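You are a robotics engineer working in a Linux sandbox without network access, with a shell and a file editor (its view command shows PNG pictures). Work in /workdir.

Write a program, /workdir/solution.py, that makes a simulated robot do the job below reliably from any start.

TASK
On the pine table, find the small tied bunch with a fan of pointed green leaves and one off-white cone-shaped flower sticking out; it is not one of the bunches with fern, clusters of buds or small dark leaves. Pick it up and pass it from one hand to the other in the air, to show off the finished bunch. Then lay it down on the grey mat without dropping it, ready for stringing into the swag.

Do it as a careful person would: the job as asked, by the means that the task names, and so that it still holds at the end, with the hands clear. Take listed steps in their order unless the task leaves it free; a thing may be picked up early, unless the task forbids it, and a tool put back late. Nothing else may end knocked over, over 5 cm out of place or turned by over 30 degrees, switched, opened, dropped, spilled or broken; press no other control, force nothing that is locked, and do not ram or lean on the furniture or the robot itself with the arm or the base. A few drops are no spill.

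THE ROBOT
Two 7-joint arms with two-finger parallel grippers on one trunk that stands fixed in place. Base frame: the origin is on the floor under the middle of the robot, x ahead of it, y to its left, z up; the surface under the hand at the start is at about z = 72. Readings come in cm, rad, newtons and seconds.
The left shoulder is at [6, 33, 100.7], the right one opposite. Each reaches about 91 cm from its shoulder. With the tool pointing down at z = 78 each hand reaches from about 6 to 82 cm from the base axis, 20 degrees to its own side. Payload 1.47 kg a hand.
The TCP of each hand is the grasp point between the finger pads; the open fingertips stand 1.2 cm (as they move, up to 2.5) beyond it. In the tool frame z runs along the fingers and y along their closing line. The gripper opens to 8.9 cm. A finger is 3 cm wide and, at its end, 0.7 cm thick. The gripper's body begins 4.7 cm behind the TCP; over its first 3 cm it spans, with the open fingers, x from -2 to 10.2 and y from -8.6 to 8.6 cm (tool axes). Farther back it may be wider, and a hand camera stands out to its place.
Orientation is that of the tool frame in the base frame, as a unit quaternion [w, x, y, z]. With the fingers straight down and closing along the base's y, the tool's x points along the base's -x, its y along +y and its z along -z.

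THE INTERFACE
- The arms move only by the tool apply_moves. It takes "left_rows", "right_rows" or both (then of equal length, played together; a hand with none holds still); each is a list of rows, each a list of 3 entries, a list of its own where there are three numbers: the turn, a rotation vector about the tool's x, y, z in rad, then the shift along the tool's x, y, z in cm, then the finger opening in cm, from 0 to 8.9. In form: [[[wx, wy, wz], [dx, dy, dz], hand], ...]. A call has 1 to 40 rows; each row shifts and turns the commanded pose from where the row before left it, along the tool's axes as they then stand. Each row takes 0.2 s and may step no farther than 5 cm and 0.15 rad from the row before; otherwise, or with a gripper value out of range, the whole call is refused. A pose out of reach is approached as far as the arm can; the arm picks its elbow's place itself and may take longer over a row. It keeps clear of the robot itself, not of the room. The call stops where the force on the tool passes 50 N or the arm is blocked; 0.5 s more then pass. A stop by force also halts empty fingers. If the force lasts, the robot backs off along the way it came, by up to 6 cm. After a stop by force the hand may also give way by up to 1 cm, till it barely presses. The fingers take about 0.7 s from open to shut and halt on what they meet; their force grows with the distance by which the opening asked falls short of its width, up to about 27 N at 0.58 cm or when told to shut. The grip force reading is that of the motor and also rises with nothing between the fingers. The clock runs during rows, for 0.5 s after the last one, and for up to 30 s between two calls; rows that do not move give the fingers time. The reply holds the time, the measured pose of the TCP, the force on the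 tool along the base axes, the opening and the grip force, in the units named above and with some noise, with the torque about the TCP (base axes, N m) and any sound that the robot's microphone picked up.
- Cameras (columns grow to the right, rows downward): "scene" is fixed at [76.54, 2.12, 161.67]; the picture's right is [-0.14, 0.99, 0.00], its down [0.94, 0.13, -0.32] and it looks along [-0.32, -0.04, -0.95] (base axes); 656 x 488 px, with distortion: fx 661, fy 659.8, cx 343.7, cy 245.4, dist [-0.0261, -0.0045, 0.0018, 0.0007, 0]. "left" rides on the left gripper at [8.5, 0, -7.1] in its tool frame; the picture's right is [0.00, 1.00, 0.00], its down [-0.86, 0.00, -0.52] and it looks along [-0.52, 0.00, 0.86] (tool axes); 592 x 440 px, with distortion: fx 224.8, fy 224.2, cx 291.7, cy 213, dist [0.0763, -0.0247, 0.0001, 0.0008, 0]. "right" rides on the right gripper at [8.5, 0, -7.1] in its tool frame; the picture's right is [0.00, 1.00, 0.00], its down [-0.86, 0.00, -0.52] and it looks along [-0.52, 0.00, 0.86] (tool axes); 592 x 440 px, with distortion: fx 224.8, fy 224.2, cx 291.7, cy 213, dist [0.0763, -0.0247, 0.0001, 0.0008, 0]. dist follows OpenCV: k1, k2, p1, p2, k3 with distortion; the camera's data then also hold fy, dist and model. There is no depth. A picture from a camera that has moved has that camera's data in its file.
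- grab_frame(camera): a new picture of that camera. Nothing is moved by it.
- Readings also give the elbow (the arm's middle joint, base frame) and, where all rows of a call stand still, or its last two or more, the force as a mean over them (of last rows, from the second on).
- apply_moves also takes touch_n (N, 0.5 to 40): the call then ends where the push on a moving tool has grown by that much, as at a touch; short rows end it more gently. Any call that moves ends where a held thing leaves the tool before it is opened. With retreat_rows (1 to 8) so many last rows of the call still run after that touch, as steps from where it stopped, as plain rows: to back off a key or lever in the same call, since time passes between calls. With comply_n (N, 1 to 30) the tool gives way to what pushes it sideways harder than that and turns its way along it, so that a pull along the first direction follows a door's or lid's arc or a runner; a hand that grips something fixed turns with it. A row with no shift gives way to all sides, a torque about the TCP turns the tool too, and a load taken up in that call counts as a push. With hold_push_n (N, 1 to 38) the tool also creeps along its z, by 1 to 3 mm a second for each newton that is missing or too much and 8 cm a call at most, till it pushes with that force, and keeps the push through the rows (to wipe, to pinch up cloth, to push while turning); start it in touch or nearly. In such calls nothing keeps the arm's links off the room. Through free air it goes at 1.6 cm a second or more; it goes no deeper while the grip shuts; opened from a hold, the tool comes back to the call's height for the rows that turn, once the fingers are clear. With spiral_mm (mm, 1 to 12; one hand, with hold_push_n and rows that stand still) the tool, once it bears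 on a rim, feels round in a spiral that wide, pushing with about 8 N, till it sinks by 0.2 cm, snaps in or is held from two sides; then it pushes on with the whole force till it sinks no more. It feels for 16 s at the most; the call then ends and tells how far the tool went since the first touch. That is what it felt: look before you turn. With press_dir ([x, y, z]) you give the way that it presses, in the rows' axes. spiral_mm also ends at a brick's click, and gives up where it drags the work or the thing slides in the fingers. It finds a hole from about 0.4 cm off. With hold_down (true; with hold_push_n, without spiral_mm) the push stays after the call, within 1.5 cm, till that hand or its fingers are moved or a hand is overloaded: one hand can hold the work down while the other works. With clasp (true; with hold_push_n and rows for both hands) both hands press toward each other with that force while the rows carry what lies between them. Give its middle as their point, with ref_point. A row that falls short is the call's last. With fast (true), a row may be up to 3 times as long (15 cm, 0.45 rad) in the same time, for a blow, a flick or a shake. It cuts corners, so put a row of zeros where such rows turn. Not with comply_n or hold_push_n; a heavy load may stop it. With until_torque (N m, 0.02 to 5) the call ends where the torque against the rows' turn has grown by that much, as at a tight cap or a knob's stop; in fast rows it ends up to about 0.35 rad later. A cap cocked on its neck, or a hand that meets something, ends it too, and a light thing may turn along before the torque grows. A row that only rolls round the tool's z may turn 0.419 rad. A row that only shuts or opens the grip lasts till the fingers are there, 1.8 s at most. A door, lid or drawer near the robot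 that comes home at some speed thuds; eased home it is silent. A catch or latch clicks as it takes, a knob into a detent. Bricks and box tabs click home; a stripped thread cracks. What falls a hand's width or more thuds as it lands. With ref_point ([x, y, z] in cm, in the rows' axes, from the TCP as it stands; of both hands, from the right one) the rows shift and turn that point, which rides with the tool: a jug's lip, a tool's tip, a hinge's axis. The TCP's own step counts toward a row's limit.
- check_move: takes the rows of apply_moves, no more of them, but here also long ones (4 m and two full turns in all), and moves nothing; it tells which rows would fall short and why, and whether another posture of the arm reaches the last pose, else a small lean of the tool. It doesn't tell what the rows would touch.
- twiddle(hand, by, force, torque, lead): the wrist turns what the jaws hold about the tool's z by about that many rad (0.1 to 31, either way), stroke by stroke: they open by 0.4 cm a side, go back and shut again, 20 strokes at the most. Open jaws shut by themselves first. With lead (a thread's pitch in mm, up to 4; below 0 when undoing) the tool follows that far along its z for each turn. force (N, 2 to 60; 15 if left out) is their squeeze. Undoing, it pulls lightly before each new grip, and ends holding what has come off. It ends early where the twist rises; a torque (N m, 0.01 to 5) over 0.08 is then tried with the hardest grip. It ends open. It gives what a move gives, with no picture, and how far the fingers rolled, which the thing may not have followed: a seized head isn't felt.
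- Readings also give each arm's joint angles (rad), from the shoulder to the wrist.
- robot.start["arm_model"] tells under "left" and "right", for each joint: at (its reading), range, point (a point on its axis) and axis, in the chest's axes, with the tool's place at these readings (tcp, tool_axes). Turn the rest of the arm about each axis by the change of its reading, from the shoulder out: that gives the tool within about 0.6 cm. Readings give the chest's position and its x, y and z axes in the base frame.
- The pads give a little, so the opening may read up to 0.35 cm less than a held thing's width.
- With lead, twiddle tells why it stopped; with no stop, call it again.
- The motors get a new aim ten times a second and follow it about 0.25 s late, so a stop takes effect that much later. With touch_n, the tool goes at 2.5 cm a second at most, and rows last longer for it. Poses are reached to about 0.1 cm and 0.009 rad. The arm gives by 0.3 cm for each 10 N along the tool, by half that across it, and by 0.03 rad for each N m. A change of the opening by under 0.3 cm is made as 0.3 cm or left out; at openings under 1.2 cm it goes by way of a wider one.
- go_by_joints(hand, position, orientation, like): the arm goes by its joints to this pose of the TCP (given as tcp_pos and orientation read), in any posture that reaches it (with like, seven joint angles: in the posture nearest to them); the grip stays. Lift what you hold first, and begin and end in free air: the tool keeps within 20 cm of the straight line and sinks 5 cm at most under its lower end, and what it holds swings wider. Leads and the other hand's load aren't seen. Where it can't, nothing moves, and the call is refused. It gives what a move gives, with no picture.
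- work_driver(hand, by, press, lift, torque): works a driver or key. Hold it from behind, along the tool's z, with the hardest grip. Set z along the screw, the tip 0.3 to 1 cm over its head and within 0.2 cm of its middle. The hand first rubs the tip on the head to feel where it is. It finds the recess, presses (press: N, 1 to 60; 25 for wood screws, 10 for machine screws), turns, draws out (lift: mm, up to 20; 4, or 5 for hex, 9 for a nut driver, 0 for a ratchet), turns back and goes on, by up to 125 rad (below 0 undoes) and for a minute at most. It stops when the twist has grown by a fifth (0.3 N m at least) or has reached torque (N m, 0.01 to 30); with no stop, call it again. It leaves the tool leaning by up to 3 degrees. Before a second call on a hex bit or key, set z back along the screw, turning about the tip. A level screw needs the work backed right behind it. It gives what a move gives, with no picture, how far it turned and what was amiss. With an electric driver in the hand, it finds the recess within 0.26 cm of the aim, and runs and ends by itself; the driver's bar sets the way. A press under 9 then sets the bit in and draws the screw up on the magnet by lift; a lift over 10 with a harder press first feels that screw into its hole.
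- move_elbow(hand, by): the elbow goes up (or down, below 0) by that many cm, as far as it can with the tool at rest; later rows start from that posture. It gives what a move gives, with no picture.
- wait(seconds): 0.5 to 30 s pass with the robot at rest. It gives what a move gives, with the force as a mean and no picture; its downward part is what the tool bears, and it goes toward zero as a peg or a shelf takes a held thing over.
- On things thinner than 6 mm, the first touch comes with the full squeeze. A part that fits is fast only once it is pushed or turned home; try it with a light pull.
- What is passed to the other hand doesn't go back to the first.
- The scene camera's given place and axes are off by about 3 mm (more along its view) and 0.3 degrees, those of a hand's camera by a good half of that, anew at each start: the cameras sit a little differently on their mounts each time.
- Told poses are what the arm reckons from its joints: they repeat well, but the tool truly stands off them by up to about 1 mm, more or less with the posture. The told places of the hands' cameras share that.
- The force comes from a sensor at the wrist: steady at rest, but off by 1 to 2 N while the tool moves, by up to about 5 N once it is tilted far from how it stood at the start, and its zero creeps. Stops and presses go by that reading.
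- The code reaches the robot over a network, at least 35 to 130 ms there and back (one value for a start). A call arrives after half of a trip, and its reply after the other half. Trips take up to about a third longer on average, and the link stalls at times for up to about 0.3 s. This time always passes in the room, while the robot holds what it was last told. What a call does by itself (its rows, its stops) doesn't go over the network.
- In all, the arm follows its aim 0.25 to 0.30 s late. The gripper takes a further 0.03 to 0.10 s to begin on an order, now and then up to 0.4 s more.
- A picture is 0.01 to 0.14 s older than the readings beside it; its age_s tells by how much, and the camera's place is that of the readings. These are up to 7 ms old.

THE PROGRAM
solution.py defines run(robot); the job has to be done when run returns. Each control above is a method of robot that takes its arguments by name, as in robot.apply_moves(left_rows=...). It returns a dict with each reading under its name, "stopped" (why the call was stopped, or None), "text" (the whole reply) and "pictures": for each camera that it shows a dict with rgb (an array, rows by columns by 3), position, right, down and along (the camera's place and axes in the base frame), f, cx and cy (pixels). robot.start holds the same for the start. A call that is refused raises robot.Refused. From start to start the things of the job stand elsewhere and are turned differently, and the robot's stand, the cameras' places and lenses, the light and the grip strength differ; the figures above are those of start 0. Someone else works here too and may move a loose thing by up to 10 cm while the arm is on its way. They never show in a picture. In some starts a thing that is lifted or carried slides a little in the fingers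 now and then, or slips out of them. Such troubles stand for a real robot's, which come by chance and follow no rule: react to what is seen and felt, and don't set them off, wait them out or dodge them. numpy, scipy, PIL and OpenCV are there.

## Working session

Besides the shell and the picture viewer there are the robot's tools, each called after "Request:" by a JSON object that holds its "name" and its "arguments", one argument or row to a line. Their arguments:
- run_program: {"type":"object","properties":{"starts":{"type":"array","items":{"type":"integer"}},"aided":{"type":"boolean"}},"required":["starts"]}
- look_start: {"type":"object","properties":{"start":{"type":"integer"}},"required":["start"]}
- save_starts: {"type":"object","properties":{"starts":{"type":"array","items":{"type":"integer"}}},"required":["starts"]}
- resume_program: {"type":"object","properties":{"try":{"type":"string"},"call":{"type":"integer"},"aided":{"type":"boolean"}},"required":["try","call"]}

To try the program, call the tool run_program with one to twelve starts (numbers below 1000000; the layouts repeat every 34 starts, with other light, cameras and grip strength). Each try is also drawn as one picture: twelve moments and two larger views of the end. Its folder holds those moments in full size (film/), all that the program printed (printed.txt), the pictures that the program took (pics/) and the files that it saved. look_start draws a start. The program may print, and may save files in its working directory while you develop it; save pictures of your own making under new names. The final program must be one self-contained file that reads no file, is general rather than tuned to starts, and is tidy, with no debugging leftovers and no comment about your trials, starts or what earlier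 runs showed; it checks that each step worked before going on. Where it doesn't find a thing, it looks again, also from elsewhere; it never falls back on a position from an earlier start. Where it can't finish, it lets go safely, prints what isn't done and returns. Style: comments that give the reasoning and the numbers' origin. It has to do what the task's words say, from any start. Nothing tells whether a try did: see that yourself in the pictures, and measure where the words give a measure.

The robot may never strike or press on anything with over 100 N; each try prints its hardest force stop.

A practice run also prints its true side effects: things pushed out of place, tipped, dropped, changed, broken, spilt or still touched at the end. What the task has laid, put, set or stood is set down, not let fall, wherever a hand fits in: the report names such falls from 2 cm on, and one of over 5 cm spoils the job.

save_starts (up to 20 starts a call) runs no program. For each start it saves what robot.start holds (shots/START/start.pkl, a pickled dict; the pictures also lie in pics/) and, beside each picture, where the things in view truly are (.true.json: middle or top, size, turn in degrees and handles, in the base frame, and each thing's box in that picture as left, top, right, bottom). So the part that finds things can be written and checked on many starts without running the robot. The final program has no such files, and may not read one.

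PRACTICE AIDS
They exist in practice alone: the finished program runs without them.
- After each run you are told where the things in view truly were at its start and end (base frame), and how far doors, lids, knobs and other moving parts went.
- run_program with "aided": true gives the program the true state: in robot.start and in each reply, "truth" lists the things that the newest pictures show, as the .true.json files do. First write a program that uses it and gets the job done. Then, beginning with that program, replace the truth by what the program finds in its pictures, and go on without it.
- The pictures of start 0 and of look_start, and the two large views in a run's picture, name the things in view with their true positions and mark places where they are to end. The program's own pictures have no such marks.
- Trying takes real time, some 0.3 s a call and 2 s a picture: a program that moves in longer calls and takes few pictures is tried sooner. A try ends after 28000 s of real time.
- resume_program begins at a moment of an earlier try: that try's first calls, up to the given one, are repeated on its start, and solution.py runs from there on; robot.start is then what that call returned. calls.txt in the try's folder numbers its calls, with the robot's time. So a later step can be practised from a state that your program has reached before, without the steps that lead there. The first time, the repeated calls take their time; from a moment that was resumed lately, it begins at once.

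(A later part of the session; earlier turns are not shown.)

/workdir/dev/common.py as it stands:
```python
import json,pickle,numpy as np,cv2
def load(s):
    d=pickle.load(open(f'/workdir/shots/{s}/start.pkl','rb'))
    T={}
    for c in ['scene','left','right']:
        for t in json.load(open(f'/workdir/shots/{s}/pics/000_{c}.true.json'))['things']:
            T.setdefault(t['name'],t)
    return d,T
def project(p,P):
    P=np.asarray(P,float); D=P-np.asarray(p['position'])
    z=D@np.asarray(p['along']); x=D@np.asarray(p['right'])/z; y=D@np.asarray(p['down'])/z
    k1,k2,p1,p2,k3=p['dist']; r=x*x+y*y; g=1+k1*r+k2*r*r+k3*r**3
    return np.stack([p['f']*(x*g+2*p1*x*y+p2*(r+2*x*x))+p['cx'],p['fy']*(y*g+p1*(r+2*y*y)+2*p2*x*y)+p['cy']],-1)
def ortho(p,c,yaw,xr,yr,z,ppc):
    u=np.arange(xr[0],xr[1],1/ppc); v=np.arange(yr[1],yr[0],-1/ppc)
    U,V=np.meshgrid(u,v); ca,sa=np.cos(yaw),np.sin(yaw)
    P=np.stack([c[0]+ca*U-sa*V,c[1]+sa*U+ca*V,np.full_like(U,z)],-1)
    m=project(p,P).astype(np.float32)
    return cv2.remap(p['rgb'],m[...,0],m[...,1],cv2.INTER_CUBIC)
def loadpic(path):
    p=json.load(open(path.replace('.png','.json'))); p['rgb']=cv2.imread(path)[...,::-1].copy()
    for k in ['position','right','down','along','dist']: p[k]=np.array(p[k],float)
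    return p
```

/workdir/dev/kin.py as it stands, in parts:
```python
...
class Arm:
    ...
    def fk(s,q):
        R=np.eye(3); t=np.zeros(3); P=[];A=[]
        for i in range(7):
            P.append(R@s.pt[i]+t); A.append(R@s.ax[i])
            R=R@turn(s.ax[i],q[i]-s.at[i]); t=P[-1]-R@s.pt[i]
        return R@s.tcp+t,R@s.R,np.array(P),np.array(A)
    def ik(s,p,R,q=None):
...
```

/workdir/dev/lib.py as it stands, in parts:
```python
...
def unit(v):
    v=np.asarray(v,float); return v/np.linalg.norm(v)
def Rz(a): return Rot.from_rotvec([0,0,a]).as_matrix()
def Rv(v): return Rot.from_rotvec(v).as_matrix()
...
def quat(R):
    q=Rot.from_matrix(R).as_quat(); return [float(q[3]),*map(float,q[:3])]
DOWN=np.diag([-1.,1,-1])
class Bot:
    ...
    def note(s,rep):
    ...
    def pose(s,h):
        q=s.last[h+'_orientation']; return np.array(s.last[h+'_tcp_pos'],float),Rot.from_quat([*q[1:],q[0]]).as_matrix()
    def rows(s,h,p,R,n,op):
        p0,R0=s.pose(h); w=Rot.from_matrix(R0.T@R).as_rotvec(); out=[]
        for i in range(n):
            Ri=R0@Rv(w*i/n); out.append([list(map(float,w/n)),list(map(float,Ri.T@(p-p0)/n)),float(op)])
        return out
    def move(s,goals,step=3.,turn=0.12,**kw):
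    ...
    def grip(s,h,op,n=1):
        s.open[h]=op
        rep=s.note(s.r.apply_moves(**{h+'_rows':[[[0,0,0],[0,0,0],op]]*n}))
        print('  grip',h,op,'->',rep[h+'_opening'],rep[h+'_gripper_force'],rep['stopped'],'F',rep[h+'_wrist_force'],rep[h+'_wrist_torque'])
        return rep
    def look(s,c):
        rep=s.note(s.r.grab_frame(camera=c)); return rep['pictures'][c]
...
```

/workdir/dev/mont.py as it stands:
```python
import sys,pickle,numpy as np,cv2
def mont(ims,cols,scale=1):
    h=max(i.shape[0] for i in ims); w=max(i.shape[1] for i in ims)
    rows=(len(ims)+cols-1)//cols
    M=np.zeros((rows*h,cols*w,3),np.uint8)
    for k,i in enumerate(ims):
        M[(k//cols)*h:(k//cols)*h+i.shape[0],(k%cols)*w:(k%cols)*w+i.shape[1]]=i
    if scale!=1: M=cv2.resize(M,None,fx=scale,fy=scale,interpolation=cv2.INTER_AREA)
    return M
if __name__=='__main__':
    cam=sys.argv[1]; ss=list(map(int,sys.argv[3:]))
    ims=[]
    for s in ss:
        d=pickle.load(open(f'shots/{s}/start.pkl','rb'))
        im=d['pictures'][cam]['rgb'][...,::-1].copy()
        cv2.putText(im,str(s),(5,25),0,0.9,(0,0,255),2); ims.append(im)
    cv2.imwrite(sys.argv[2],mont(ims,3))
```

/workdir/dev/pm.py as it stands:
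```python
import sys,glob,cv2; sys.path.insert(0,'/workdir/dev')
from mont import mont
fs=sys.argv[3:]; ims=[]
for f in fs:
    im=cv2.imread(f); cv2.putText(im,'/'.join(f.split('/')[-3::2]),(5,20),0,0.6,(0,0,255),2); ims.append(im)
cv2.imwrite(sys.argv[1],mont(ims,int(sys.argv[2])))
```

```bash
cd /workdir; cat > dev/t1.py <<'E'
exec(open('dev/lib.py').read()); exec(open('dev/kin.py').read())
import sys; sys.path.insert(0,'dev')
from common import *
d,T=load(0)
a=Arm(d,'right')
for z in [73.3,85]:
  for lean in [-20,0,20]:
    q=None
    for r in [60,50,45,40,35,30,25,22,20,18,16]:
        R=Rv([0,-np.radians(lean),0])@DOWN
        q2=a.ik(np.array([6+r,-33,z])-1.3*R[:,2],R,q)
        if q2 is not None: q=q2; print(z,lean,r,q,a.fk(q)[2][[3,4,6],2])
for s in [7,11,16,10]:
    d,T=load(s); print(s,d['right_tcp_pos'],d['right_orientation'],d['right_joint angles'],d['left_joint angles'],d['left_orientation'])
d,T=load(7)
ims=[]
from mont import mont
for s in [7,3,13]:
    d,T=load(s)
    for z in [74]:
        im=ortho(d['pictures']['scene'],[0,0],0,(-20,50),(-70,60),z,7)[...,::-1].copy()
        for x in range(-20,50,5):
            for y in range(-70,60,5): cv2.circle(im,(int((x+20)*7),int((60-y)*7)),1 if (x%20 or y%20) else 3,(0,0,255),-1)
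        ims.append(im)
cv2.imwrite('view/a.png',mont(ims,3))
E
python dev/t1.py
```

```text
73.3 -20 60 [-0.    1.06  0.    1.03 -0.    1.4   3.14] [110.48 100.32  88.6 ]
73.3 -20 50 [-0.    0.69  0.    1.7  -0.    1.1   3.14] [120.   100.32  88.6 ]
73.3 -20 45 [-0.    0.55  0.    1.94 -0.    1.    3.14] [122.89 100.32  88.6 ]
73.3 -20 40 [-0.    0.43  0.    2.15 -0.    0.91  3.14] [125.18 100.32  88.6 ]
73.3 -20 35 [-0.    0.31  0.    2.35 -0.    0.83  3.14] [127.01 100.32  88.6 ]
73.3 -20 30 [-0.    0.19  0.    2.53 -0.    0.77  3.14] [128.46 100.32  88.6 ]
73.3 -20 25 [-0.    0.07  0.    2.71 -0.    0.71  3.14] [129.56 100.32  88.6 ]
73.3 -20 22 [-0.   -0.01  0.    2.81 -0.    0.69  3.14] [130.03 100.32  88.6 ]
73.3 -20 20 [-0.   -0.06  0.    2.88 -0.    0.68  3.14] [130.27 100.32  88.6 ]
73.3 -20 18 [-0.   -0.12  0.    2.94 -0.    0.67  3.14] [130.41 100.32  88.6 ]
73.3 -20 16 [-0.   -0.19  0.    3.01 -0.    0.67  3.14] [130.46 100.32  88.6 ]
73.3 0 60 [-0.    0.73  0.    1.67 -0.    0.75  3.14] [119.1   99.28  89.58]
73.3 0 50 [-0.    0.47  0.    2.13 -0.    0.55  3.14] [124.47  99.29  89.58]
73.3 0 45 [-0.    0.35  0.    2.32 -0.    0.47  3.14] [126.38  99.28  89.58]
73.3 0 40 [-0.    0.24  0.    2.51  0.    0.4   3.14] [127.91  99.28  89.58]
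73.3 0 35 [-0.    0.12  0.    2.68  0.    0.33  3.14] [129.11  99.28  89.58]
73.3 0 30 [-0.    0.    0.    2.85  0.    0.28  3.14] [129.98  99.28  89.58]
73.3 0 25 [-0.   -0.14  0.    3.02  0.    0.26  3.14] [130.44  99.28  89.58]
73.3 0 22 [-0.   -0.24  0.    3.12  0.    0.26  3.14] [130.4   99.28  89.58]
73.3 0 20 [-0.   -0.33  0.    3.19  0.    0.28  3.14] [130.13  99.28  89.58]
73.3 0 18 [-0.   -0.43  0.    3.26  0.    0.31  3.14] [129.5   99.28  89.58]
73.3 0 16 [-0.   -0.58  0.    3.34  0.    0.39  3.14] [128.04  99.28  89.57]
73.3 20 60 [-0.    0.61  0.    2.05  0.    0.14  3.14] [121.74  95.12  88.6 ]
73.3 20 50 [ 0.    0.41  0.    2.43  0.   -0.05  3.14] [125.53  95.12  88.6 ]
73.3 20 45 [-0.    0.31  0.    2.61 -0.   -0.13  3.14] [126.92  95.12  88.6 ]
73.3 20 40 [-0.    0.23  0.    2.78 -0.   -0.22  3.14] [128.04  95.12  88.6 ]
73.3 20 35 [-0.    0.15  0.    2.94 -0.   -0.3   3.14] [128.92  95.12  88.6 ]
73.3 20 30 [-0.    0.07  0.    3.1  -0.   -0.38  3.14] [129.58  95.12  88.6 ]
73.3 20 25 [-0.   -0.01  0.    3.26 -0.   -0.46  3.14] [130.02  95.12  88.6 ]
73.3 20 22 [-0.   -0.05  0.    3.35 -0.   -0.51  3.14] [130.2   95.14  88.62]
73.3 20 20 [-0.   -0.06  0.    3.41 -0.   -0.56  3.14] [130.26  95.15  88.63]
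73.3 20 18 [-0.   -0.04  0.    3.46 -0.   -0.63  3.14] [130.2   95.14  88.61]
73.3 20 16 [-0.    0.12  0.    3.5  -0.   -0.82  3.14] [129.17  95.15  88.62]
85 -20 60 [-0.    0.93  0.    0.91 -0.    1.64  3.14] [113.92 112.02 100.3 ]
85 -20 50 [-0.    0.5   0.    1.64 -0.    1.35  3.14] [123.87 112.02 100.3 ]
85 -20 45 [-0.    0.34  0.    1.88 -0.    1.27  3.14] [126.54 112.02 100.3 ]
85 -20 40 [-0.    0.19  0.    2.09 -0.    1.21  3.14] [128.47 112.02 100.3 ]
85 -20 35 [-0.    0.04  0.    2.28 -0.    1.17  3.14] [129.76 112.02 100.3 ]
85 -20 30 [-0.   -0.12  0.    2.46 -0.    1.15  3.14] [130.4  112.02 100.3 ]
85 -20 25 [-0.   -0.29  0.    2.63 -0.    1.15  3.14] [130.28 112.02 100.3 ]
85 -20 22 [-0.   -0.4   0.    2.72 -0.    1.17  3.14] [129.72 112.02 100.3 ]
85 -20 20 [-0.   -0.48  0.    2.78 -0.    1.19  3.14] [129.08 112.02 100.3 ]
85 -20 18 [-0.   -0.57  0.    2.84 -0.    1.22  3.14] [128.17 112.02 100.3 ]
85 -20 16 [-0.   -0.67  0.    2.9  -0.    1.26  3.14] [126.93 112.02 100.3 ]
85 0 60 [-0.    0.54  0.    1.61 -0.    0.99  3.14] [123.21 110.98 101.28]
85 0 50 [-0.    0.23  0.    2.08 -0.    0.84  3.14] [128.07 110.99 101.29]
85 0 45 [-0.    0.08  0.    2.27 -0.    0.79  3.14] [129.49 110.98 101.28]
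85 0 40 [-0.   -0.07  0.    2.45 -0.    0.77  3.14] [130.3  110.98 101.28]
85 0 35 [-0.   -0.24  0.    2.62 -0.    0.76  3.14] [130.4  110.98 101.28]
85 0 30 [-0.   -0.43  0.    2.78 -0.    0.79  3.14] [129.51 110.98 101.28]
85 0 25 [-0.   -0.66  0.    2.93 -0.    0.87  3.14] [127.04 110.98 101.28]
85 0 22 [-0.   -0.83  0.    3.01 -0.    0.96  3.14] [124.33 110.98 101.28]
85 0 20 [-0.   -0.96  0.    3.07 -0.    1.04  3.14] [121.76 110.98 101.28]
85 0 18 [-0.   -1.11  0.    3.12 -0.    1.14  3.14] [118.39 110.98 101.28]
85 0 16 [-0.   -1.28  0.    3.16 -0.    1.26  3.14] [114.08 110.98 101.28]
85 20 60 [-0.    0.35  0.    2.04  0.    0.4   3.14] [126.48 106.79 100.27]
85 20 50 [-0.    0.07  0.    2.43  0.    0.29  3.14] [129.58 106.83 100.31]
85 20 45 [-0.   -0.08  0.    2.61  0.    0.27  3.14] [130.32 106.82 100.3 ]
85 20 40 [-0.   -0.25  0.    2.78  0.    0.26  3.14] [130.39 106.82 100.3 ]
85 20 35 [-0.   -0.45  0.    2.94  0.    0.3   3.14] [129.38 106.82 100.3 ]
85 20 30 [-0.   -0.72  0.    3.1   0.    0.41  3.14] [126.21 106.81 100.29]
85 20 25 [-0.   -1.14  0.    3.25  0.    0.68  3.14] [117.71 106.82 100.3 ]
85 20 22 [-0.   -1.54  0.    3.33  0.    1.    3.14] [106.73 106.8  100.28]
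85 20 20 [-0.   -1.91  0.    3.39  0.    1.32  3.14] [ 95.83 106.82 100.29]
85 20 18 [-0.   -2.35  0.    3.43  0.    1.71  3.14] [ 83.84 106.84 100.31]
85 20 16 [-0.   -2.76  0.    3.45  0.    2.1   3.14] [ 75.49 106.84 100.31]
7 [6.88, -73.06, 97.08] [0.0, 0.0, 1.0, -0.001] [-1.538, -0.23, -0.01, 2.272, -0.002, 1.098, 1.593] [0.721, 0.302, 0.075, 1.595, -0.023, 1.244, -2.34] [0.001, 0.0, 1.0, -0.001]
11 [6.83, -73.06, 91.12] [0.0, 0.0, 1.0, 0.0] [-1.707, -0.161, 0.154, 2.382, 0.031, 0.918, 1.567] [0.269, 0.578, 0.407, 1.422, -0.236, 1.19, -2.438] [0.0, 0.0, 1.0, 0.0]
16 [43.4, -16.19, 99.6] [0.001, -0.001, 1.0, 0.0] [1.45, -0.377, -0.909, 2.176, -0.316, 1.218, -2.454] [0.698, -0.152, -0.216, 2.15, -0.038, 1.14, -2.641] [0.001, 0.0, 1.0, 0.001]
10 [52.18, -74.81, 97.96] [0.0, 0.0, 1.0, 0.0] [-0.681, 0.543, -0.08, 1.265, 0.044, 1.335, 2.382] [0.133, -0.007, 0.082, 2.066, 0.0, 1.082, -2.927] [0.0, 0.0, 1.0, 0.0]
```

View /workdir/view/a.png

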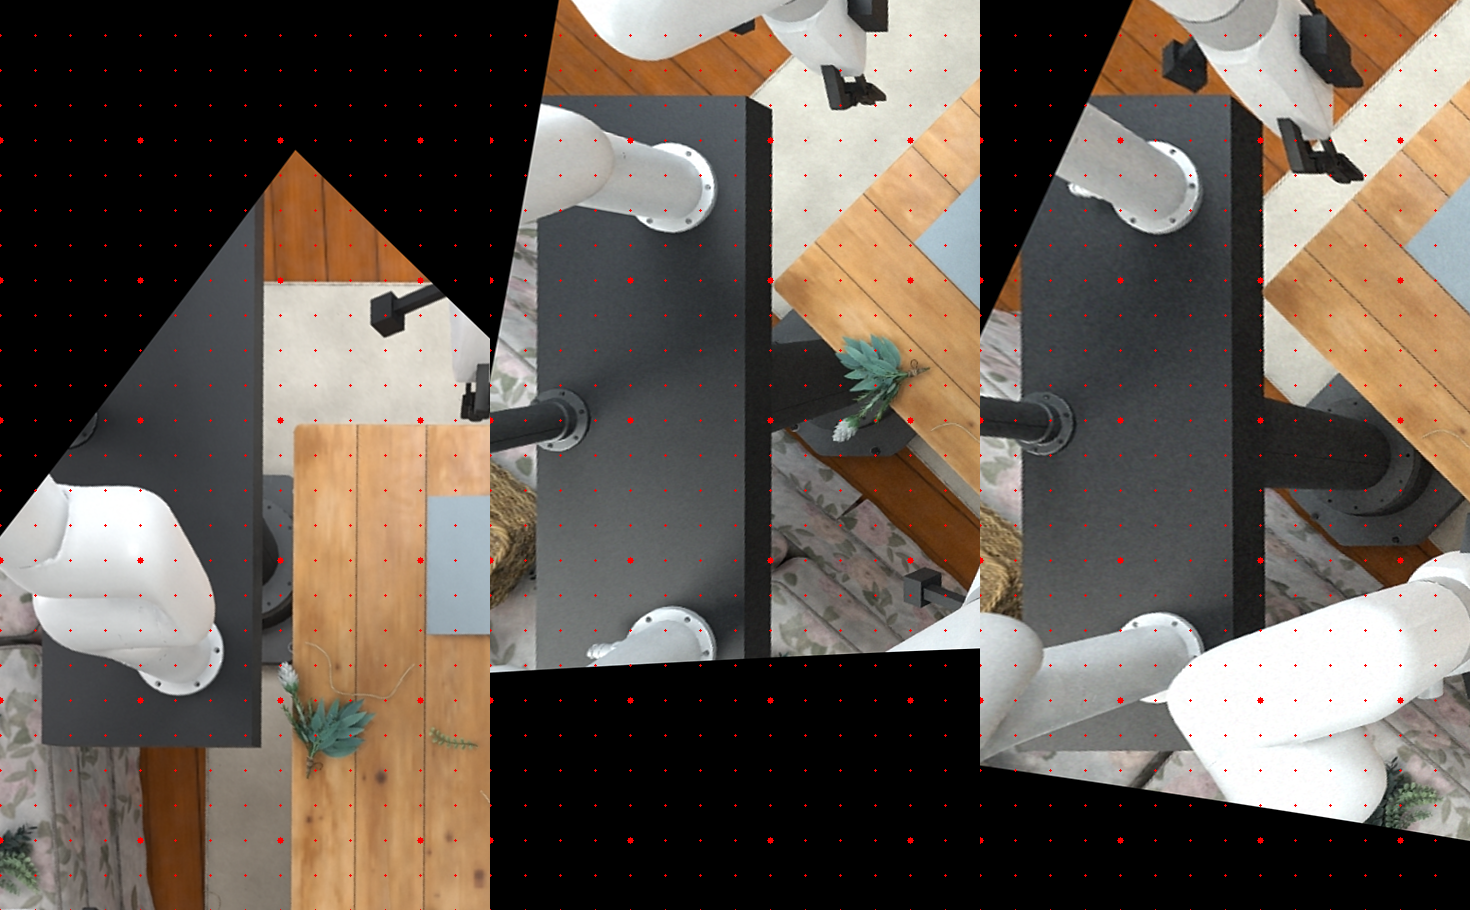

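```bash
cd /workdir; cat > dev/e3.py <<'E'
def go(b,h,p,R,like=None):
    kw={} if like is None else dict(like=list(map(float,like)))
    rep=b.note(b.r.go_by_joints(hand=h,position=list(map(float,p)),orientation=quat(R),**kw))
    p0,R0=b.pose(h); print('  go',h,np.array(p),'err',p0-p,rep[h+'_joint angles'],rep['stopped'],rep['time'])
AX={'white hop spray':[-0.195,-0.974,0.],'willow leaf spray':[-0.849,-0.534,0],'main spray':[-0.82,-0.576,0]}
def bunch(b):
    t=b.truth['white hop bunch']; A=[];W=[]
    for k,v in AX.items():
        u=b.truth.get(k+' of the white hop bunch')
        if u: A.append(unit(np.add(v,[0,0,-0.02]))); W.append(unit(u['axis']))
    R=Rot.align_vectors(W,A)[0].as_matrix()
    return np.array(t['centre']),R
def say(b):
    c,B=bunch(b); e=Rot.from_matrix(B@Rz(np.radians(-35))).as_euler('ZYX',degrees=True)
    print('     bunch',c,'stem yaw/pitch/roll',e,[b.truth[k+' of the white hop bunch']['now'] for k in AX])
SITE={'tie':(np.array([-0.2,0.35,0]),145.,0.45),'cone':(np.array([12.4,-2.3,0.85]),-3.,1.1)}
def grasp(site,lean,roll=0,depth=None,shift=0):
    s,ang,dp=SITE[site]; dp=dp if depth is None else depth
    o=Rz(np.radians(ang))@[1,0,0]; R=np.stack([o,np.cross([0,0,-1],o),[0,0,-1]],1)@Rv([np.radians(roll),0,0])@Rv([0,-np.radians(lean),0])
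    return s+o*shift-R[:,2]*(2.45-dp),R
def run(robot):
    b=Bot(robot); A={h:Arm(robot.start,h) for h in('left','right')}
    c,B=bunch(b); say(b)
    first,second=ORDER
    g,G=grasp(first,15,depth=0.75 if first=='cone' else 0.0); p,R=c+B@g,B@G
    b.grip('right',5 if first=='cone' else 3.2)
    go(b,'right',p+[0,0,10],R,A['right'].ik(p+[0,0,10],R))
    b.move({'right':(p+[0,0,1.5],R)}); b.move({'right':(p,R)},step=0.5,touch_n=4)
    b.grip('right',0,2); say(b)
    b.move({'right':(p+[0,0,11],R)},step=1.5); say(b)
    BH=Rz(np.radians(-80 if first=='cone' else 110)); cH=np.array([56,5,84])-BH@[6,-1,0]
    c,B=bunch(b); p,R=b.pose('right'); g,G=B.T@(p-c),B.T@R
    pH,RH=cH+BH@g,BH@G
    print(A['right'].ik(pH,RH))
    go(b,'right',pH,RH,A['right'].ik(pH,RH)); say(b)
    c,B=bunch(b)
    b.grip('left',4 if second=='tie' else 6)
    for lean in [20]:
        g,G=grasp(second,lean,depth=0.6 if second=='tie' else 0.8); p,R=c+B@g,B@G
        pre=p-R[:,2]*7+R[:,0]*3
        go(b,'left',pre,R,A['left'].ik(pre,R)); b.look('left'); b.look('right'); b.look('scene')
        for l2 in [-10,-5,0,5,10,15,20]:
            g2,G2=grasp(second,l2); print(l2,robot.check_move(left_rows=b.rows('left',c+B@g2,B@G2,8,4))['text'])
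        b.move({'left':(p,R)},step=1); b.look('left'); b.look('scene')
    b.grip('left',0,2); say(b); print(b.last['right_wrist_force'],b.last['right_opening'])
    b.grip('right',5 if first=='cone' else 3.2,2); say(b)
    pr,Rr=b.pose('right'); b.move({'right':(pr-Rr[:,2]*8+Rr[:,0]*4,Rr)},step=1.5); say(b); b.look('left'); b.look('right')
    m=np.array(b.truth['silicone glue mat']['centre']); c,B=bunch(b)
    d=m-(c+B@[6.2,-3.3,0]); d[2]=0
    b.move({'left':(p+d,R)},step=2)
    b.move({'left':(p+d-[0,0,7],R)},step=2)
    b.move({'left':(p+d-[0,0,13],R)},step=0.3,touch_n=1.5); say(b); b.look('left'); b.look('right')
    b.grip('left',3 if second=='tie' else 5,2); say(b)
    pr,Rr=b.pose('left'); b.move({'left':(pr+[0,0,12],Rr)},step=1.5); say(b); b.look('left')
E
(cat dev/lib.py dev/kin.py; echo "ORDER=('cone','tie')"; cat dev/e3.py) > solution.py
```

```text
(no output)
```

Request:
{"name": "run_program", "arguments": {
  "starts": [0],
  "aided": true
}}

```text
start 0: the program ran to its end; ended at 39 s after 35 calls; force stops 0; side effects: none; picture: runs/004_start0/film.png
truly, at the start (base frame, cm): white hop bunch middle [69.0, -19.9, 72.5], turned 157.0 degrees; silicone glue mat middle [54.5, 19.1, 72.6], turned 135.0 degrees; white hop spray of the white hop bunch middle [61.5, -14.6, 73.2], turned to -1.1 degrees (shut 0.0, open 30.0); short piece of twine middle [51.2, -7.3, 72.1]; willow leaf spray of the white hop bunch middle [67.5, -14.1, 73.0], turned to 0.1 degrees (shut 0.0, open 30.0); main spray of the white hop bunch middle [68.2, -14.3, 72.4], turned to 0.4 degrees (shut 0.0, open 30.0); short fern sprig middle [67.2, -3.5, 72.2], turned 135.0 degrees; dark eucalyptus bunch middle [66.8, 25.0, 73.4], turned 135.0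 degrees; dark eucalyptus spray of the dark eucalyptus bunch middle [70.1, 28.1, 73.6], turned to -2.0 degrees (shut 0.0, open 30.0); twine offcut middle [78.1, -6.7, 72.1]; wire nippers middle [84.0, -29.1, 72.5], turned 108.0 degrees; main spray of the dark eucalyptus bunch middle [72.3, 30.5, 72.9], turned to -0.0 degrees (shut 0.0, open 30.0)
truly, at the end (base frame, cm): white hop bunch middle [57.4, 25.4, 73.5], turned -80.0 degrees; silicone glue mat middle [55.2, 18.8, 72.6], turned 134.0 degrees; willow leaf spray of the white hop bunch middle [53.3, 21.1, 73.7], turned to 0.0 degrees (shut 0.0, open 30.0); main spray of the white hop bunch middle [53.2, 21.8, 73.2], turned to 0.4 degrees (shut 0.0, open 30.0); white hop spray of the white hop bunch middle [57.1, 16.3, 73.9], turned to -1.0 degrees (shut 0.0, open 30.0); dark eucalyptus bunch middle [67.5, 24.4, 73.4], turned 140.0 degrees; dark eucalyptus spray of the dark eucalyptus bunch middle [70.5, 27.8, 73.6], turned to -2.0 degrees (shut 0.0, open 30.0); main spray of the dark eucalyptus bunch middle [72.4, 30.4, 72.9], turned to -0.0 degrees (shut 0.0, open 30.0); short piece of twine middle [51.2, -7.3, 72.1]; short fern sprig middle [67.2, -3.5, 72.2], turned 135.0 degrees; white bud spray of the bead fern bunch middle [81.5, 21.0, 73.9], turned to -4.5 degrees (shut 0.0, open 30.0); bead fern bunch middle [78.2, 16.3, 72.6], turned 135.0 degrees; twine offcut middle [78.1, -6.7, 72.1]; bead fern spray of the bead fern bunch middle [83.9, 19.4, 73.1], turned to -3.1 degrees (shut 0.0, open 30.0); main spray of the bead fern bunch middle [86.0, 20.5, 72.6], turned to 1.1 degrees (shut 0.0, open 30.0); wire nippers middle [84.0, -29.1, 72.5], turned 108.0 degrees
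truly, parts that move: white hop spray of the white hop bunch turns from 0 (shut) to 30 (open) degrees: -1.1 at the start, -2.4 to 2 on the way, -1 at the end; willow leaf spray of the white hop bunch turns from 0 (shut) to 30 (open) degrees: 0.1 at the start, -2.3 to 0.1 on the way, 0 at the end; main spray of the white hop bunch turns from 0 (shut) to 30 (open) degrees: 0.4 at the start, -1.3 to 0.4 on the way, 0.4 at the end; dark eucalyptus spray of the dark eucalyptus bunch turns from 0 (shut) to 30 (open) degrees: -2 at the start, -2 to -2 on the way, -2 at the end; main spray of the dark eucalyptus bunch turns from 0 (shut) to 30 (open) degrees: -0 at the start, -0.1 to -0 on the way, -0 at the end; nippers handle turns from 0 (shut) to 10 (open) degrees: -0 at the start, -0 to -0 on the way, -0 at the end; second white bud spray of the snowberry bunch turns from 0 (shut) to 30 (open) degrees: -3.8 at the start, -3.8 to -3.8 on the way, -3.8 at the end; white bud spray of the snowberry bunch turns from 0 (shut) to 30 (open) degrees: 0.5 at the start, 0.5 to 0.5 on the way, 0.5 at the end
-12.75  74.99] err [-0.08  0.02 -0.02] 0.002 F [0.1, -0.5, 0.2] t 6.4
  grip right 0 -> 2.6 26.5 None F [0.1, -0.4, 0.0] [0.07, 0.0, 0.01]
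     bunch [ 69.  -19.8  72.5] stem yaw/pitch/roll [122.3   -0.01  -0.01] [-1.1, 0.1, 0.4]
  move right [ 58.09 -12.75  85.99] err [-0.05 -0.02 -0.07] 0.006 F [-0.2, -0.2, -0.2] t 10.0
     bunch [ 69.1 -19.8  83.6] stem yaw/pitch/roll [122.3    3.68  -1.01] [1.8, -2.1, -1.1]
[0.5  0.45 0.   1.74 0.24 0.9  1.81]
  go right [56.03 -1.84 87.17] err [-0.01 -0.02  0.04] [0.511, 0.45, -0.016, 1.742, 0.251, 0.904, 1.801] None 15.0
     bunch [55.9 11.1 84. ] stem yaw/pitch/roll [-115.3    -0.02   -0.  ] [1.9, -2.3, -1.2]
  grip left 4 -> 4.0 0.2 None F [-0.4, 0.1, -0.1] [-0.03, -0.06, 0.0]
  go left [58.71 16.64 91.29] err [-0.   -0.05 -0.01] [0.173, 0.389, 0.002, 1.7, 0.363, 1.175, 1.141] None 21.1
-10 every row is in reach
-5 every row is in reach
0 every row is in reach
5 every row is in reach
10 every row is in reach
15 every row is in reach
20 every row is in reach
  move left [56.48 11.93 85.74] err [ 0.02  0.   -0.02] 0.002 F [0.2, -0.1, 0.0] t 23.8
  grip left 0 -> 0.56 25.8 None F [0.1, 1.9, -0.3] [0.04, 0.05, -0.04]
     bunch [55.8 11.  83.5] stem yaw/pitch/roll [-114.3    -4.14    1.79] [-0.1, -2.1, -1.2]
[-0.2, -2.2, 0.0] 2.6
  grip right 5 -> 4.96 0.2 None F [-0.1, -0.3, 0.1] [0.05, -0.02, 0.0]
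     bunch [55.8 10.9 83.5] stem yaw/pitch/roll [-114.33   -4.47    1.96] [-2.3, -2.1, -1.2]
  move right [56.77 -7.24 94.27] err [-0.02 -0.11 -0.12] 0.003 F [-0.2, -0.5, -0.3] t 28.4
     bunch [55.8 11.  83.5] stem yaw/pitch/roll [-114.33   -4.47    1.96] [-2.3, -2.2, -1.2]
  move left [57.27 26.81 85.74] err [-0.02  0.03 -0.1 ] 0.007 F [0.1, -0.5, 0.0] t 30.7
  move left [57.27 26.81 78.74] err [ 0.06 -0.02  0.03] 0.003 F [0.2, -0.2, -0.2] t 32.0
STOP stopped in row 13 (left hand): the force on the tool changed by as much as was asked; the commanded pose now lies on the row's line, as far along as the tool got
  move left [57.27 26.81 72.74] err [0.03 0.06 2.83] 0.003 F [-0.1, -0.3, 0.4] t 35.2
     bunch [56.6 25.8 73.3] stem yaw/pitch/roll [-114.3    -3.72    2.25] [-2.4, -2.2, -1.3]
  grip left 3 -> 2.99 0.0 None F [-0.2, 0.0, 1.0] [0.06, -0.02, 0.0]
     bunch [57.4 25.4 73.2] stem yaw/pitch/roll [-115.33   -0.71    3.42] [-1.1, 0.0, 0.4]
  move left [57.3  26.88 87.6 ] err [-0.01 -0.02  0.03] 0.002 F [0.3, -0.4, 0.0] t 38.8
     bunch [57.4 25.4 73.5] stem yaw/pitch/roll [-115.23    2.98    0.56] [-1.0, 0.0, 0.4]
```

```bash
cd /workdir; head -12 runs/004_start0/printed.txt | cut -c1-260; python dev/pm.py view/a.png 3 $(ls runs/004_start0/pics/*.png | grep -v 000_ | head -9)
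```

```text
     bunch [ 69.  -19.9  72.5] stem yaw/pitch/roll [122.   0.   0.] [-1.1, 0.1, 0.4]
  grip right 5 -> 5.0 0.0 None F [0.0, -0.1, 0.0] [0.01, 0.01, 0.0]
  go right [ 58.09 -12.75  84.99] err [ 0.01 -0.   -0.08] [0.4, 0.34, 0.026, 2.012, -0.351, 0.651, -2.002] None 3.9
  move right [ 58.09 -12.75  76.49] err [ 0.05 -0.    0.15] 0.002 F [0.1, -0.4, 0.3] t 5.1
  move right [ 58.09 -12.75  74.99] err [-0.08  0.02 -0.02] 0.002 F [0.1, -0.5, 0.2] t 6.4
  grip right 0 -> 2.6 26.5 None F [0.1, -0.4, 0.0] [0.07, 0.0, 0.01]
     bunch [ 69.  -19.8  72.5] stem yaw/pitch/roll [122.3   -0.01  -0.01] [-1.1, 0.1, 0.4]
  move right [ 58.09 -12.75  85.99] err [-0.05 -0.02 -0.07] 0.006 F [-0.2, -0.2, -0.2] t 10.0
     bunch [ 69.1 -19.8  83.6] stem yaw/pitch/roll [122.3    3.68  -1.01] [1.8, -2.1, -1.1]
[0.5  0.45 0.   1.74 0.24 0.9  1.81]
  go right [56.03 -1.84 87.17] err [-0.01 -0.02  0.04] [0.511, 0.45, -0.016, 1.742, 0.251, 0.904, 1.801] None 15.0
     bunch [55.9 11.1 84. ] stem yaw/pitch/roll [-115.3    -0.02   -0.  ] [1.9, -2.3, -1.2]
```

View /workdir/view/a.png

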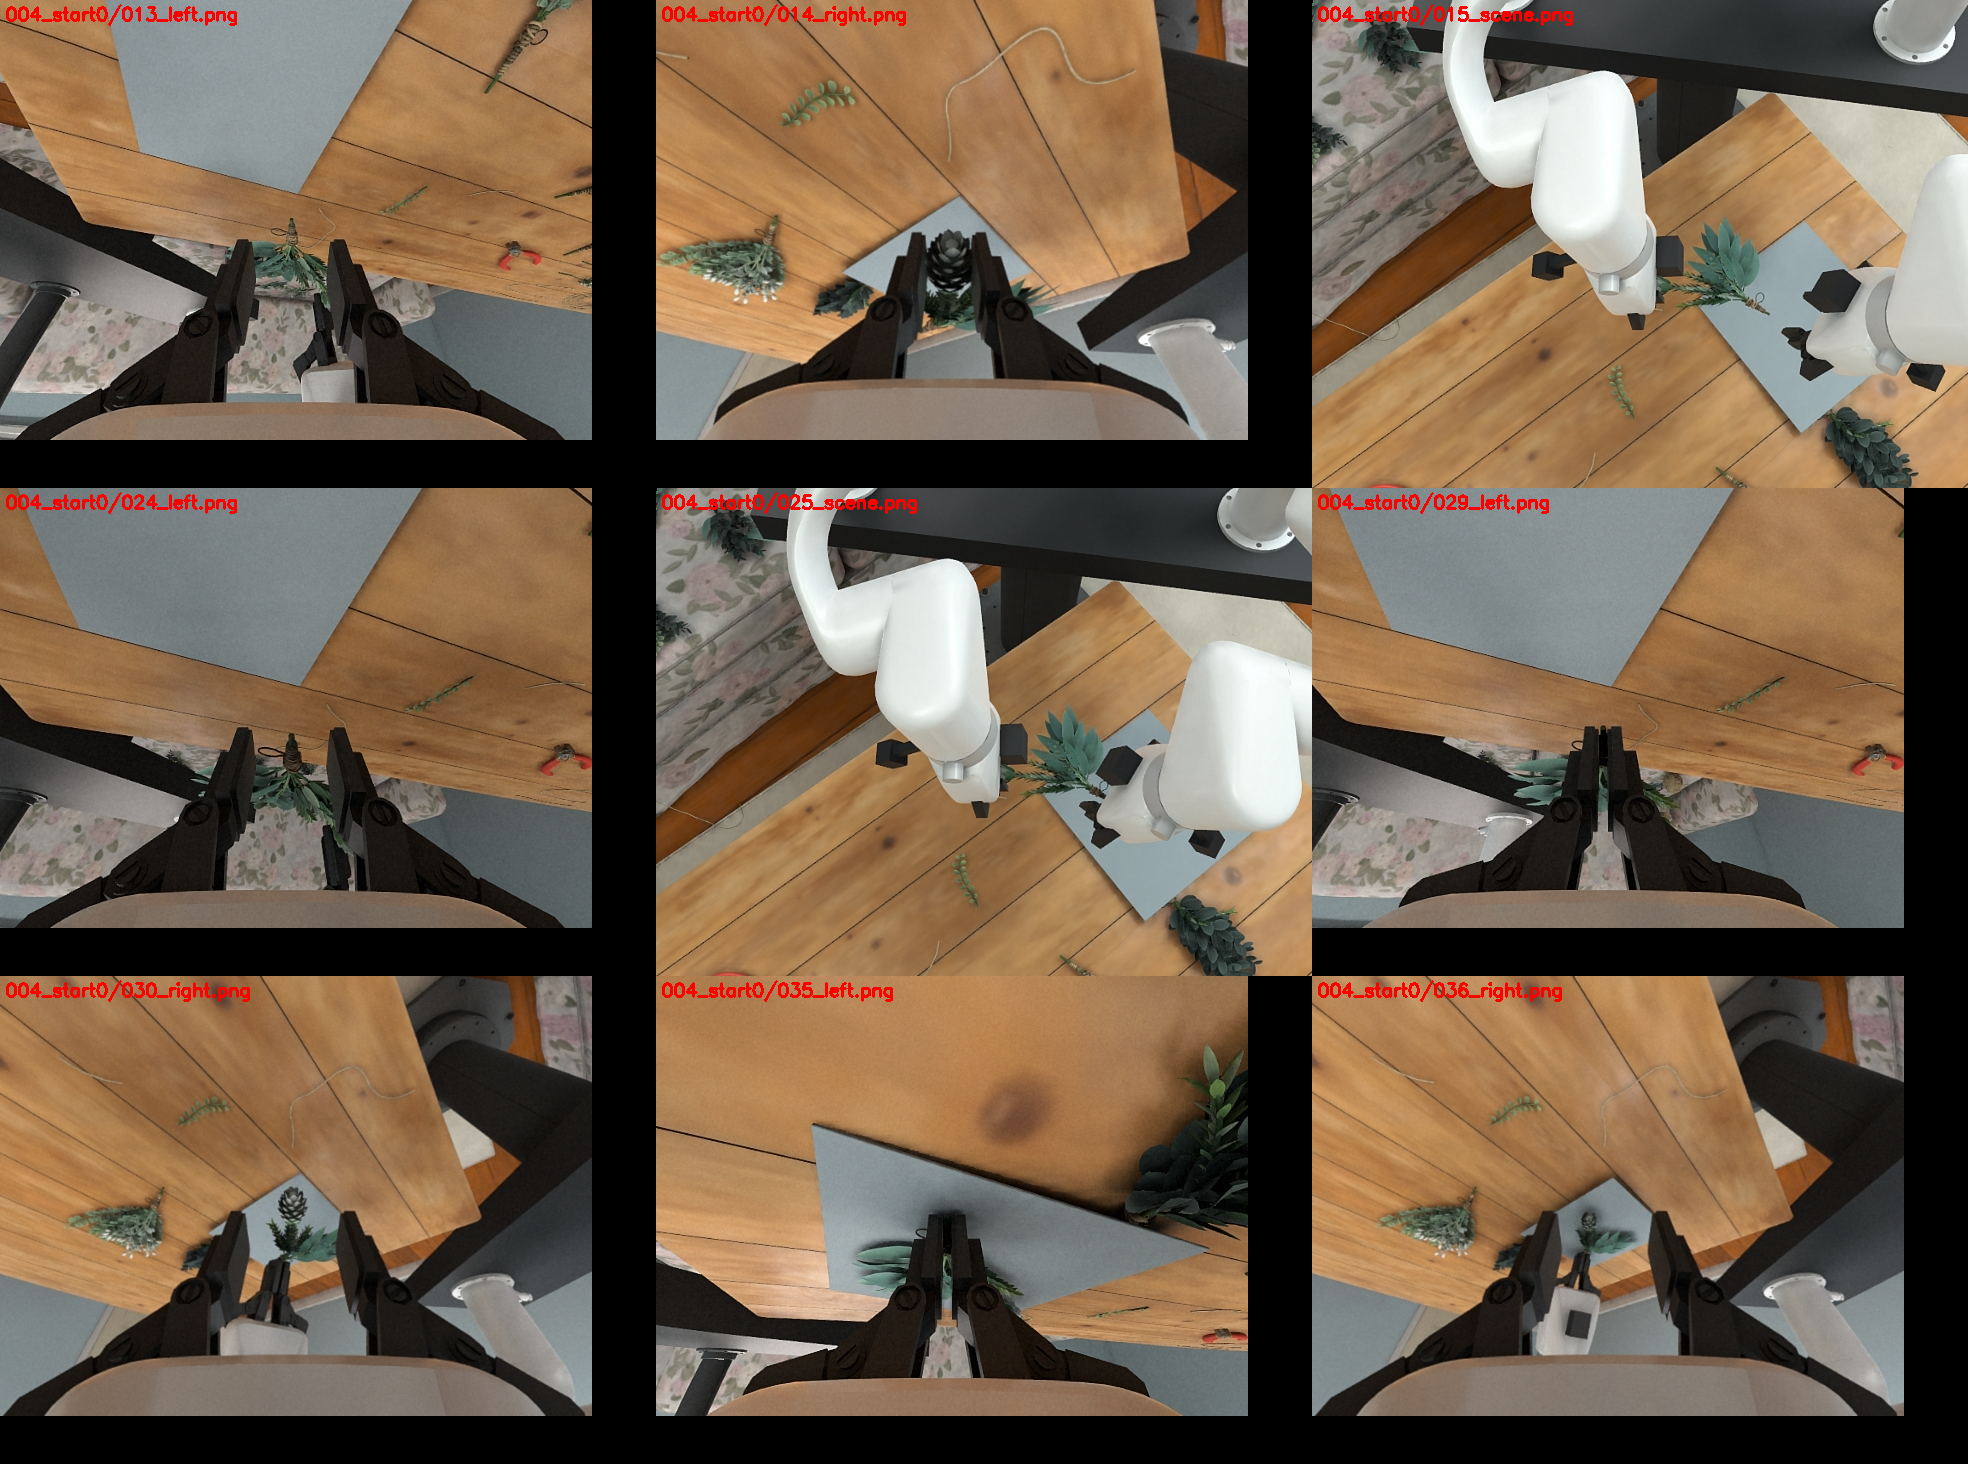

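```bash
cd /workdir; python - <<'E'
s=open('dev/e3.py').read()
head=s[:s.index("SITE=")]
open('dev/aid.py','w').write(head+'''
SITE={'tie':(np.array([-0.15,0.35,0]),145.),'cone':(np.array([12.4,-2.3,0.85]),-3.)}
def grasp(site,lean,depth,side=1,roll=0):
    s,ang=SITE[site]; l=np.radians(lean)
    o=Rz(np.radians(ang))@[1,0,0]; R=np.stack([side*o,np.cross([0,0,-1],side*o),[0,0,-1]],1)@Rv([np.radians(roll),0,0])@Rv([0,-side*l,0])
    return s-o*0.75*l+[0,0,1.5*np.sin(abs(l))-depth]-R[:,2]*2.48,R
LOG=[]
def snap(b,c,tag=''):
    p=b.look(c); LOG.append(dict(pic=p,cam=c,tag=tag,state={k:v for k,v in b.last.items() if k.startswith(('left_','right_'))},truth=dict(b.truth),pose=bunch(b)))
    pickle.dump(LOG,open('log.pkl','wb'))
''')
E
cat > dev/e4.py <<'E'
def run(robot):
    b=Bot(robot); A={h:Arm(robot.start,h) for h in('left','right')}
    c,B=bunch(b); say(b)
    first,second=ORDER
    g,G=grasp(first,15,depth=1.1 if first=='cone' else 0.38); p,R=c+B@g,B@G
    b.grip('right',8.9)
    pl=c+B@[6,-3.5,13]+R[:,0]*0
    go(b,'right',pl,R,A['right'].ik(pl,R)); snap(b,'right','look')
    b.open['right']=5 if first=='cone' else 3.2
    b.move({'right':(p+[0,0,4],R)}); snap(b,'right','pre'); b.move({'right':(p,R)},step=0.5,touch_n=4)
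    b.grip('right',0,2); say(b)
    b.move({'right':(p+[0,0,11],R)},step=1.5); say(b)
    BH=Rz(np.radians(-80 if first=='cone' else 110)); cH=np.array([56,5,84])-BH@[6,-1,0]
    c,B=bunch(b); p,R=b.pose('right'); g,G=B.T@(p-c),B.T@R
    pH,RH=cH+BH@g,BH@G
    go(b,'right',pH,RH,A['right'].ik(pH,RH)); say(b)
    c,B=bunch(b)
    b.grip('left',4 if second=='tie' else 6)
    g,G=grasp(second,30,1.0,-1); p,R=c+B@g,B@G
    pre=p-R[:,2]*7+[0,0,3]
    go(b,'left',pre,R,A['left'].ik(pre,R)); snap(b,'left','A')
    for l2 in [0,10,15,20,25,30]:
        g2,G2=grasp(second,l2,1.0,-1); print(l2,robot.check_move(left_rows=b.rows('left',c+B@g2,B@G2,8,4))['text'])
    for s in (-1,1):
        b.move({'left':(pre+R[:,1]*7*s,R)}); snap(b,'left','A2')
    b.move({'left':(p-R[:,2]*4,R)}); snap(b,'left','B')
    b.move({'left':(p,R)},step=1); snap(b,'left','C'); b.look('scene')
    b.grip('left',0,2); say(b); print(b.last['right_wrist_force'],b.last['right_opening'])
    b.grip('right',5 if first=='cone' else 3.2,2); say(b)
    pr,Rr=b.pose('right'); b.move({'right':(pr-Rr[:,2]*8+Rr[:,0]*4,Rr)},step=1.5); say(b); snap(b,'left','held')
    m=np.array(b.truth['silicone glue mat']['centre']); c,B=bunch(b)
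    d=m-(c+B@[6.2,-3.3,0]); d[2]=0
    b.move({'left':(p+d,R)},step=2); snap(b,'left','overmat')
    b.move({'left':(p+d-[0,0,7],R)},step=2)
    b.move({'left':(p+d-[0,0,13],R)},step=0.2,touch_n=1.2); say(b)
    pr,Rr=b.pose('left'); b.move({'left':(pr+[0,0,0.35],Rr)}); say(b)
    b.grip('left',3 if second=='tie' else 5,2); say(b)
    pr,Rr=b.pose('left'); b.move({'left':(pr+[0,0,12],Rr)},step=1.5); say(b); snap(b,'left','end')
E
(cat dev/lib.py dev/kin.py dev/aid.py; echo "ORDER=('tie','cone')"; cat dev/e4.py) > solution.py
```

```text
(no output)
```

Request:
{"name": "run_program", "arguments": {
  "starts": [0],
  "aided": true
}}

```text
start 0: the program crashed; ended at 15 s after 11 calls; force stops 0; side effects: none; picture: runs/005_start0/film.png
truly, at the start (base frame, cm): white hop bunch middle [69.0, -19.9, 72.5], turned 157.0 degrees; silicone glue mat middle [54.5, 19.1, 72.6], turned 135.0 degrees; white hop spray of the white hop bunch middle [61.5, -14.6, 73.2], turned to -1.1 degrees (shut 0.0, open 30.0); short piece of twine middle [51.2, -7.3, 72.1]; willow leaf spray of the white hop bunch middle [67.5, -14.1, 73.0], turned to 0.1 degrees (shut 0.0, open 30.0); main spray of the white hop bunch middle [68.2, -14.3, 72.4], turned to 0.4 degrees (shut 0.0, open 30.0); short fern sprig middle [67.2, -3.5, 72.2], turned 135.0 degrees; dark eucalyptus bunch middle [66.8, 25.0, 73.4], turned 135.0 degrees; dark eucalyptus spray of the dark eucalyptus bunch middle [70.1, 28.1, 73.6], turned to -2.0 degrees (shut 0.0, open 30.0); twine offcut middle [78.1, -6.7, 72.1]; wire nippers middle [84.0, -29.1, 72.5], turned 108.0 degrees; main spray of the dark eucalyptus bunch middle [72.3, 30.5, 72.9], turned to -0.0 degrees (shut 0.0,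 open 30.0)
truly, at the end (base frame, cm): white hop bunch middle [69.1, -19.6, 72.5], turned 144.0 degrees; silicone glue mat middle [54.5, 19.1, 72.6], turned 135.0 degrees; short piece of twine middle [51.2, -7.3, 72.1]; short fern sprig middle [67.2, -3.5, 72.2], turned 135.0 degrees; white hop spray of the white hop bunch middle [63.1, -12.8, 73.2], turned to -1.2 degrees (shut 0.0, open 30.0); willow leaf spray of the white hop bunch middle [69.1, -13.7, 73.0], turned to 0.0 degrees (shut 0.0, open 30.0); main spray of the white hop bunch middle [69.7, -14.1, 72.4], turned to 0.3 degrees (shut 0.0, open 30.0); twine offcut middle [78.1, -6.7, 72.1]; bead fern bunch middle [78.2, 16.3, 72.6], turned 135.0 degrees; dark eucalyptus bunch middle [66.8, 25.0, 73.4], turned 135.0 degrees; dark eucalyptus spray of the dark eucalyptus bunch middle [70.1, 28.1, 73.6], turned to -2.0 degrees (shut 0.0, open 30.0); white bud spray of the bead fern bunch middle [81.5, 21.0, 73.9], turned to -4.5 degrees (shut 0.0, open 30.0); bead fern spray of the bead fern bunch middle [83.9, 19.4, 73.1], turned to -3.1 degrees (shut 0.0, open 30.0); main spray of the dark eucalyptus bunch middle [72.3, 30.5, 72.9], turned to -0.0 degrees (shut 0.0, open 30.0); main spray of the bead fern bunch middle [86.0, 20.5, 72.6], turned to 1.1 degrees (shut 0.0, open 30.0); snowberry bunch middle [93.8, -9.3, 73.0], turned 135.0 degrees
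truly, parts that move: white hop spray of the white hop bunch turns from 0 (shut) to 30 (open) degrees: -1.1 at the start, -2.3 to -1.1 on the way, -1.2 at the end; willow leaf spray of the white hop bunch turns from 0 (shut) to 30 (open) degrees: 0.1 at the start, -2 to 0.1 on the way, 0 at the end; main spray of the white hop bunch turns from 0 (shut) to 30 (open) degrees: 0.4 at the start, -1 to 0.4 on the way, 0.3 at the end; dark eucalyptus spray of the dark eucalyptus bunch turns from 0 (shut) to 30 (open) degrees: -2 at the start, -2 to -2 on the way, -2 at the end; main spray of the dark eucalyptus bunch turns from 0 (shut) to 30 (open) degrees: -0 at the start, -0 to -0 on the way, -0 at the end; nippers handle turns from 0 (shut) to 10 (open) degrees: -0 at the start, -0 to -0 on the way, -0 at the end; second white bud spray of the snowberry bunch turns from 0 (shut) to 30 (open) degrees: -3.8 at the start, -3.8 to -3.8 on the way, -3.8 at the end; white bud spray of the snowberry bunch turns from 0 (shut) to 30 (open) degrees: 0.5 at the start, 0.5 to 0.5 on the way, 0.5 at the end
     bunch [ 69.  -19.9  72.5] stem yaw/pitch/roll [122.   0.   0.] [-1.1, 0.1, 0.4]
  grip right 8.9 -> 8.87 0.0 None F [0.1, 0.0, -0.1] [-0.01, 0.02, 0.0]
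  go right [ 64.84 -14.33  85.5 ] err [-0.03 -0.01  0.01] [0.225, 0.675, -0.002, 1.41, 0.269, 1.157, 1.11] None 5.6
  move right [ 69.24 -20.66  78.9 ] err [-0.03 -0.06 -0.05] 0.006 F [-0.4, -0.2, -0.3] t 7.1
  move right [ 69.24 -20.66  74.9 ] err [0.06 0.13 0.04] 0.004 F [-0.1, 0.0, 0.0] t 9.3
  grip right 0 -> 0.0 21.1 None F [0.1, -0.4, 3.2] [0.03, -0.07, -0.01]
     bunch [ 69.2 -19.7  72.5] stem yaw/pitch/roll [110.3   -3.82  -3.34] [-2.3, -2.0, -1.0]
STOP stopped in row 3 (right hand): the held thing left the tool; the commanded pose is now the measured one
  move right [ 69.24 -20.66  85.9 ] err [-0.01  0.09 -8.17] 0.004 F [-0.2, -0.3, 0.1] t 11.7
     bunch [ 69.1 -19.6  72.5] stem yaw/pitch/roll [108.31  -0.01  -0.  ] [-1.2, 0.0, 0.3]
  go right [56.69 -1.86 89.23] err [-0.03 -0.04  0.05] [0.496, 0.396, -0.014, 1.782, 0.307, 0.853, 1.88] None 13.5
     bunch [ 69.1 -19.6  72.5] stem yaw/pitch/roll [108.31  -0.01  -0.  ] [-1.2, 0.0, 0.3]
  grip left 6 -> 6.0 0.1 None F [-0.1, 0.2, -0.2] [-0.03, -0.01, 0.0]
Traceback (most recent call last):
  File "solution.py", line 130, in run
    go(b,'left',pre,R,A['left'].ik(pre,R)); snap(b,'left','A')
    ~~^^^^^^^^^^^^^^^^^^^^^^^^^^^^^^^^^^^^
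  File "solution.py", line 86, in go
    rep=b.note(b.r.go_by_joints(hand=h,position=list(map(float,p)),orientation=quat(R),**kw))
               ~~~~~~~~~~~~~~~~^^^^^^^^^^^^^^^^^^^^^^^^^^^^^^^^^^^^^^^^^^^^^^^^^^^^^^^^^^^^^
Refused: it found no way there; nothing moved
```

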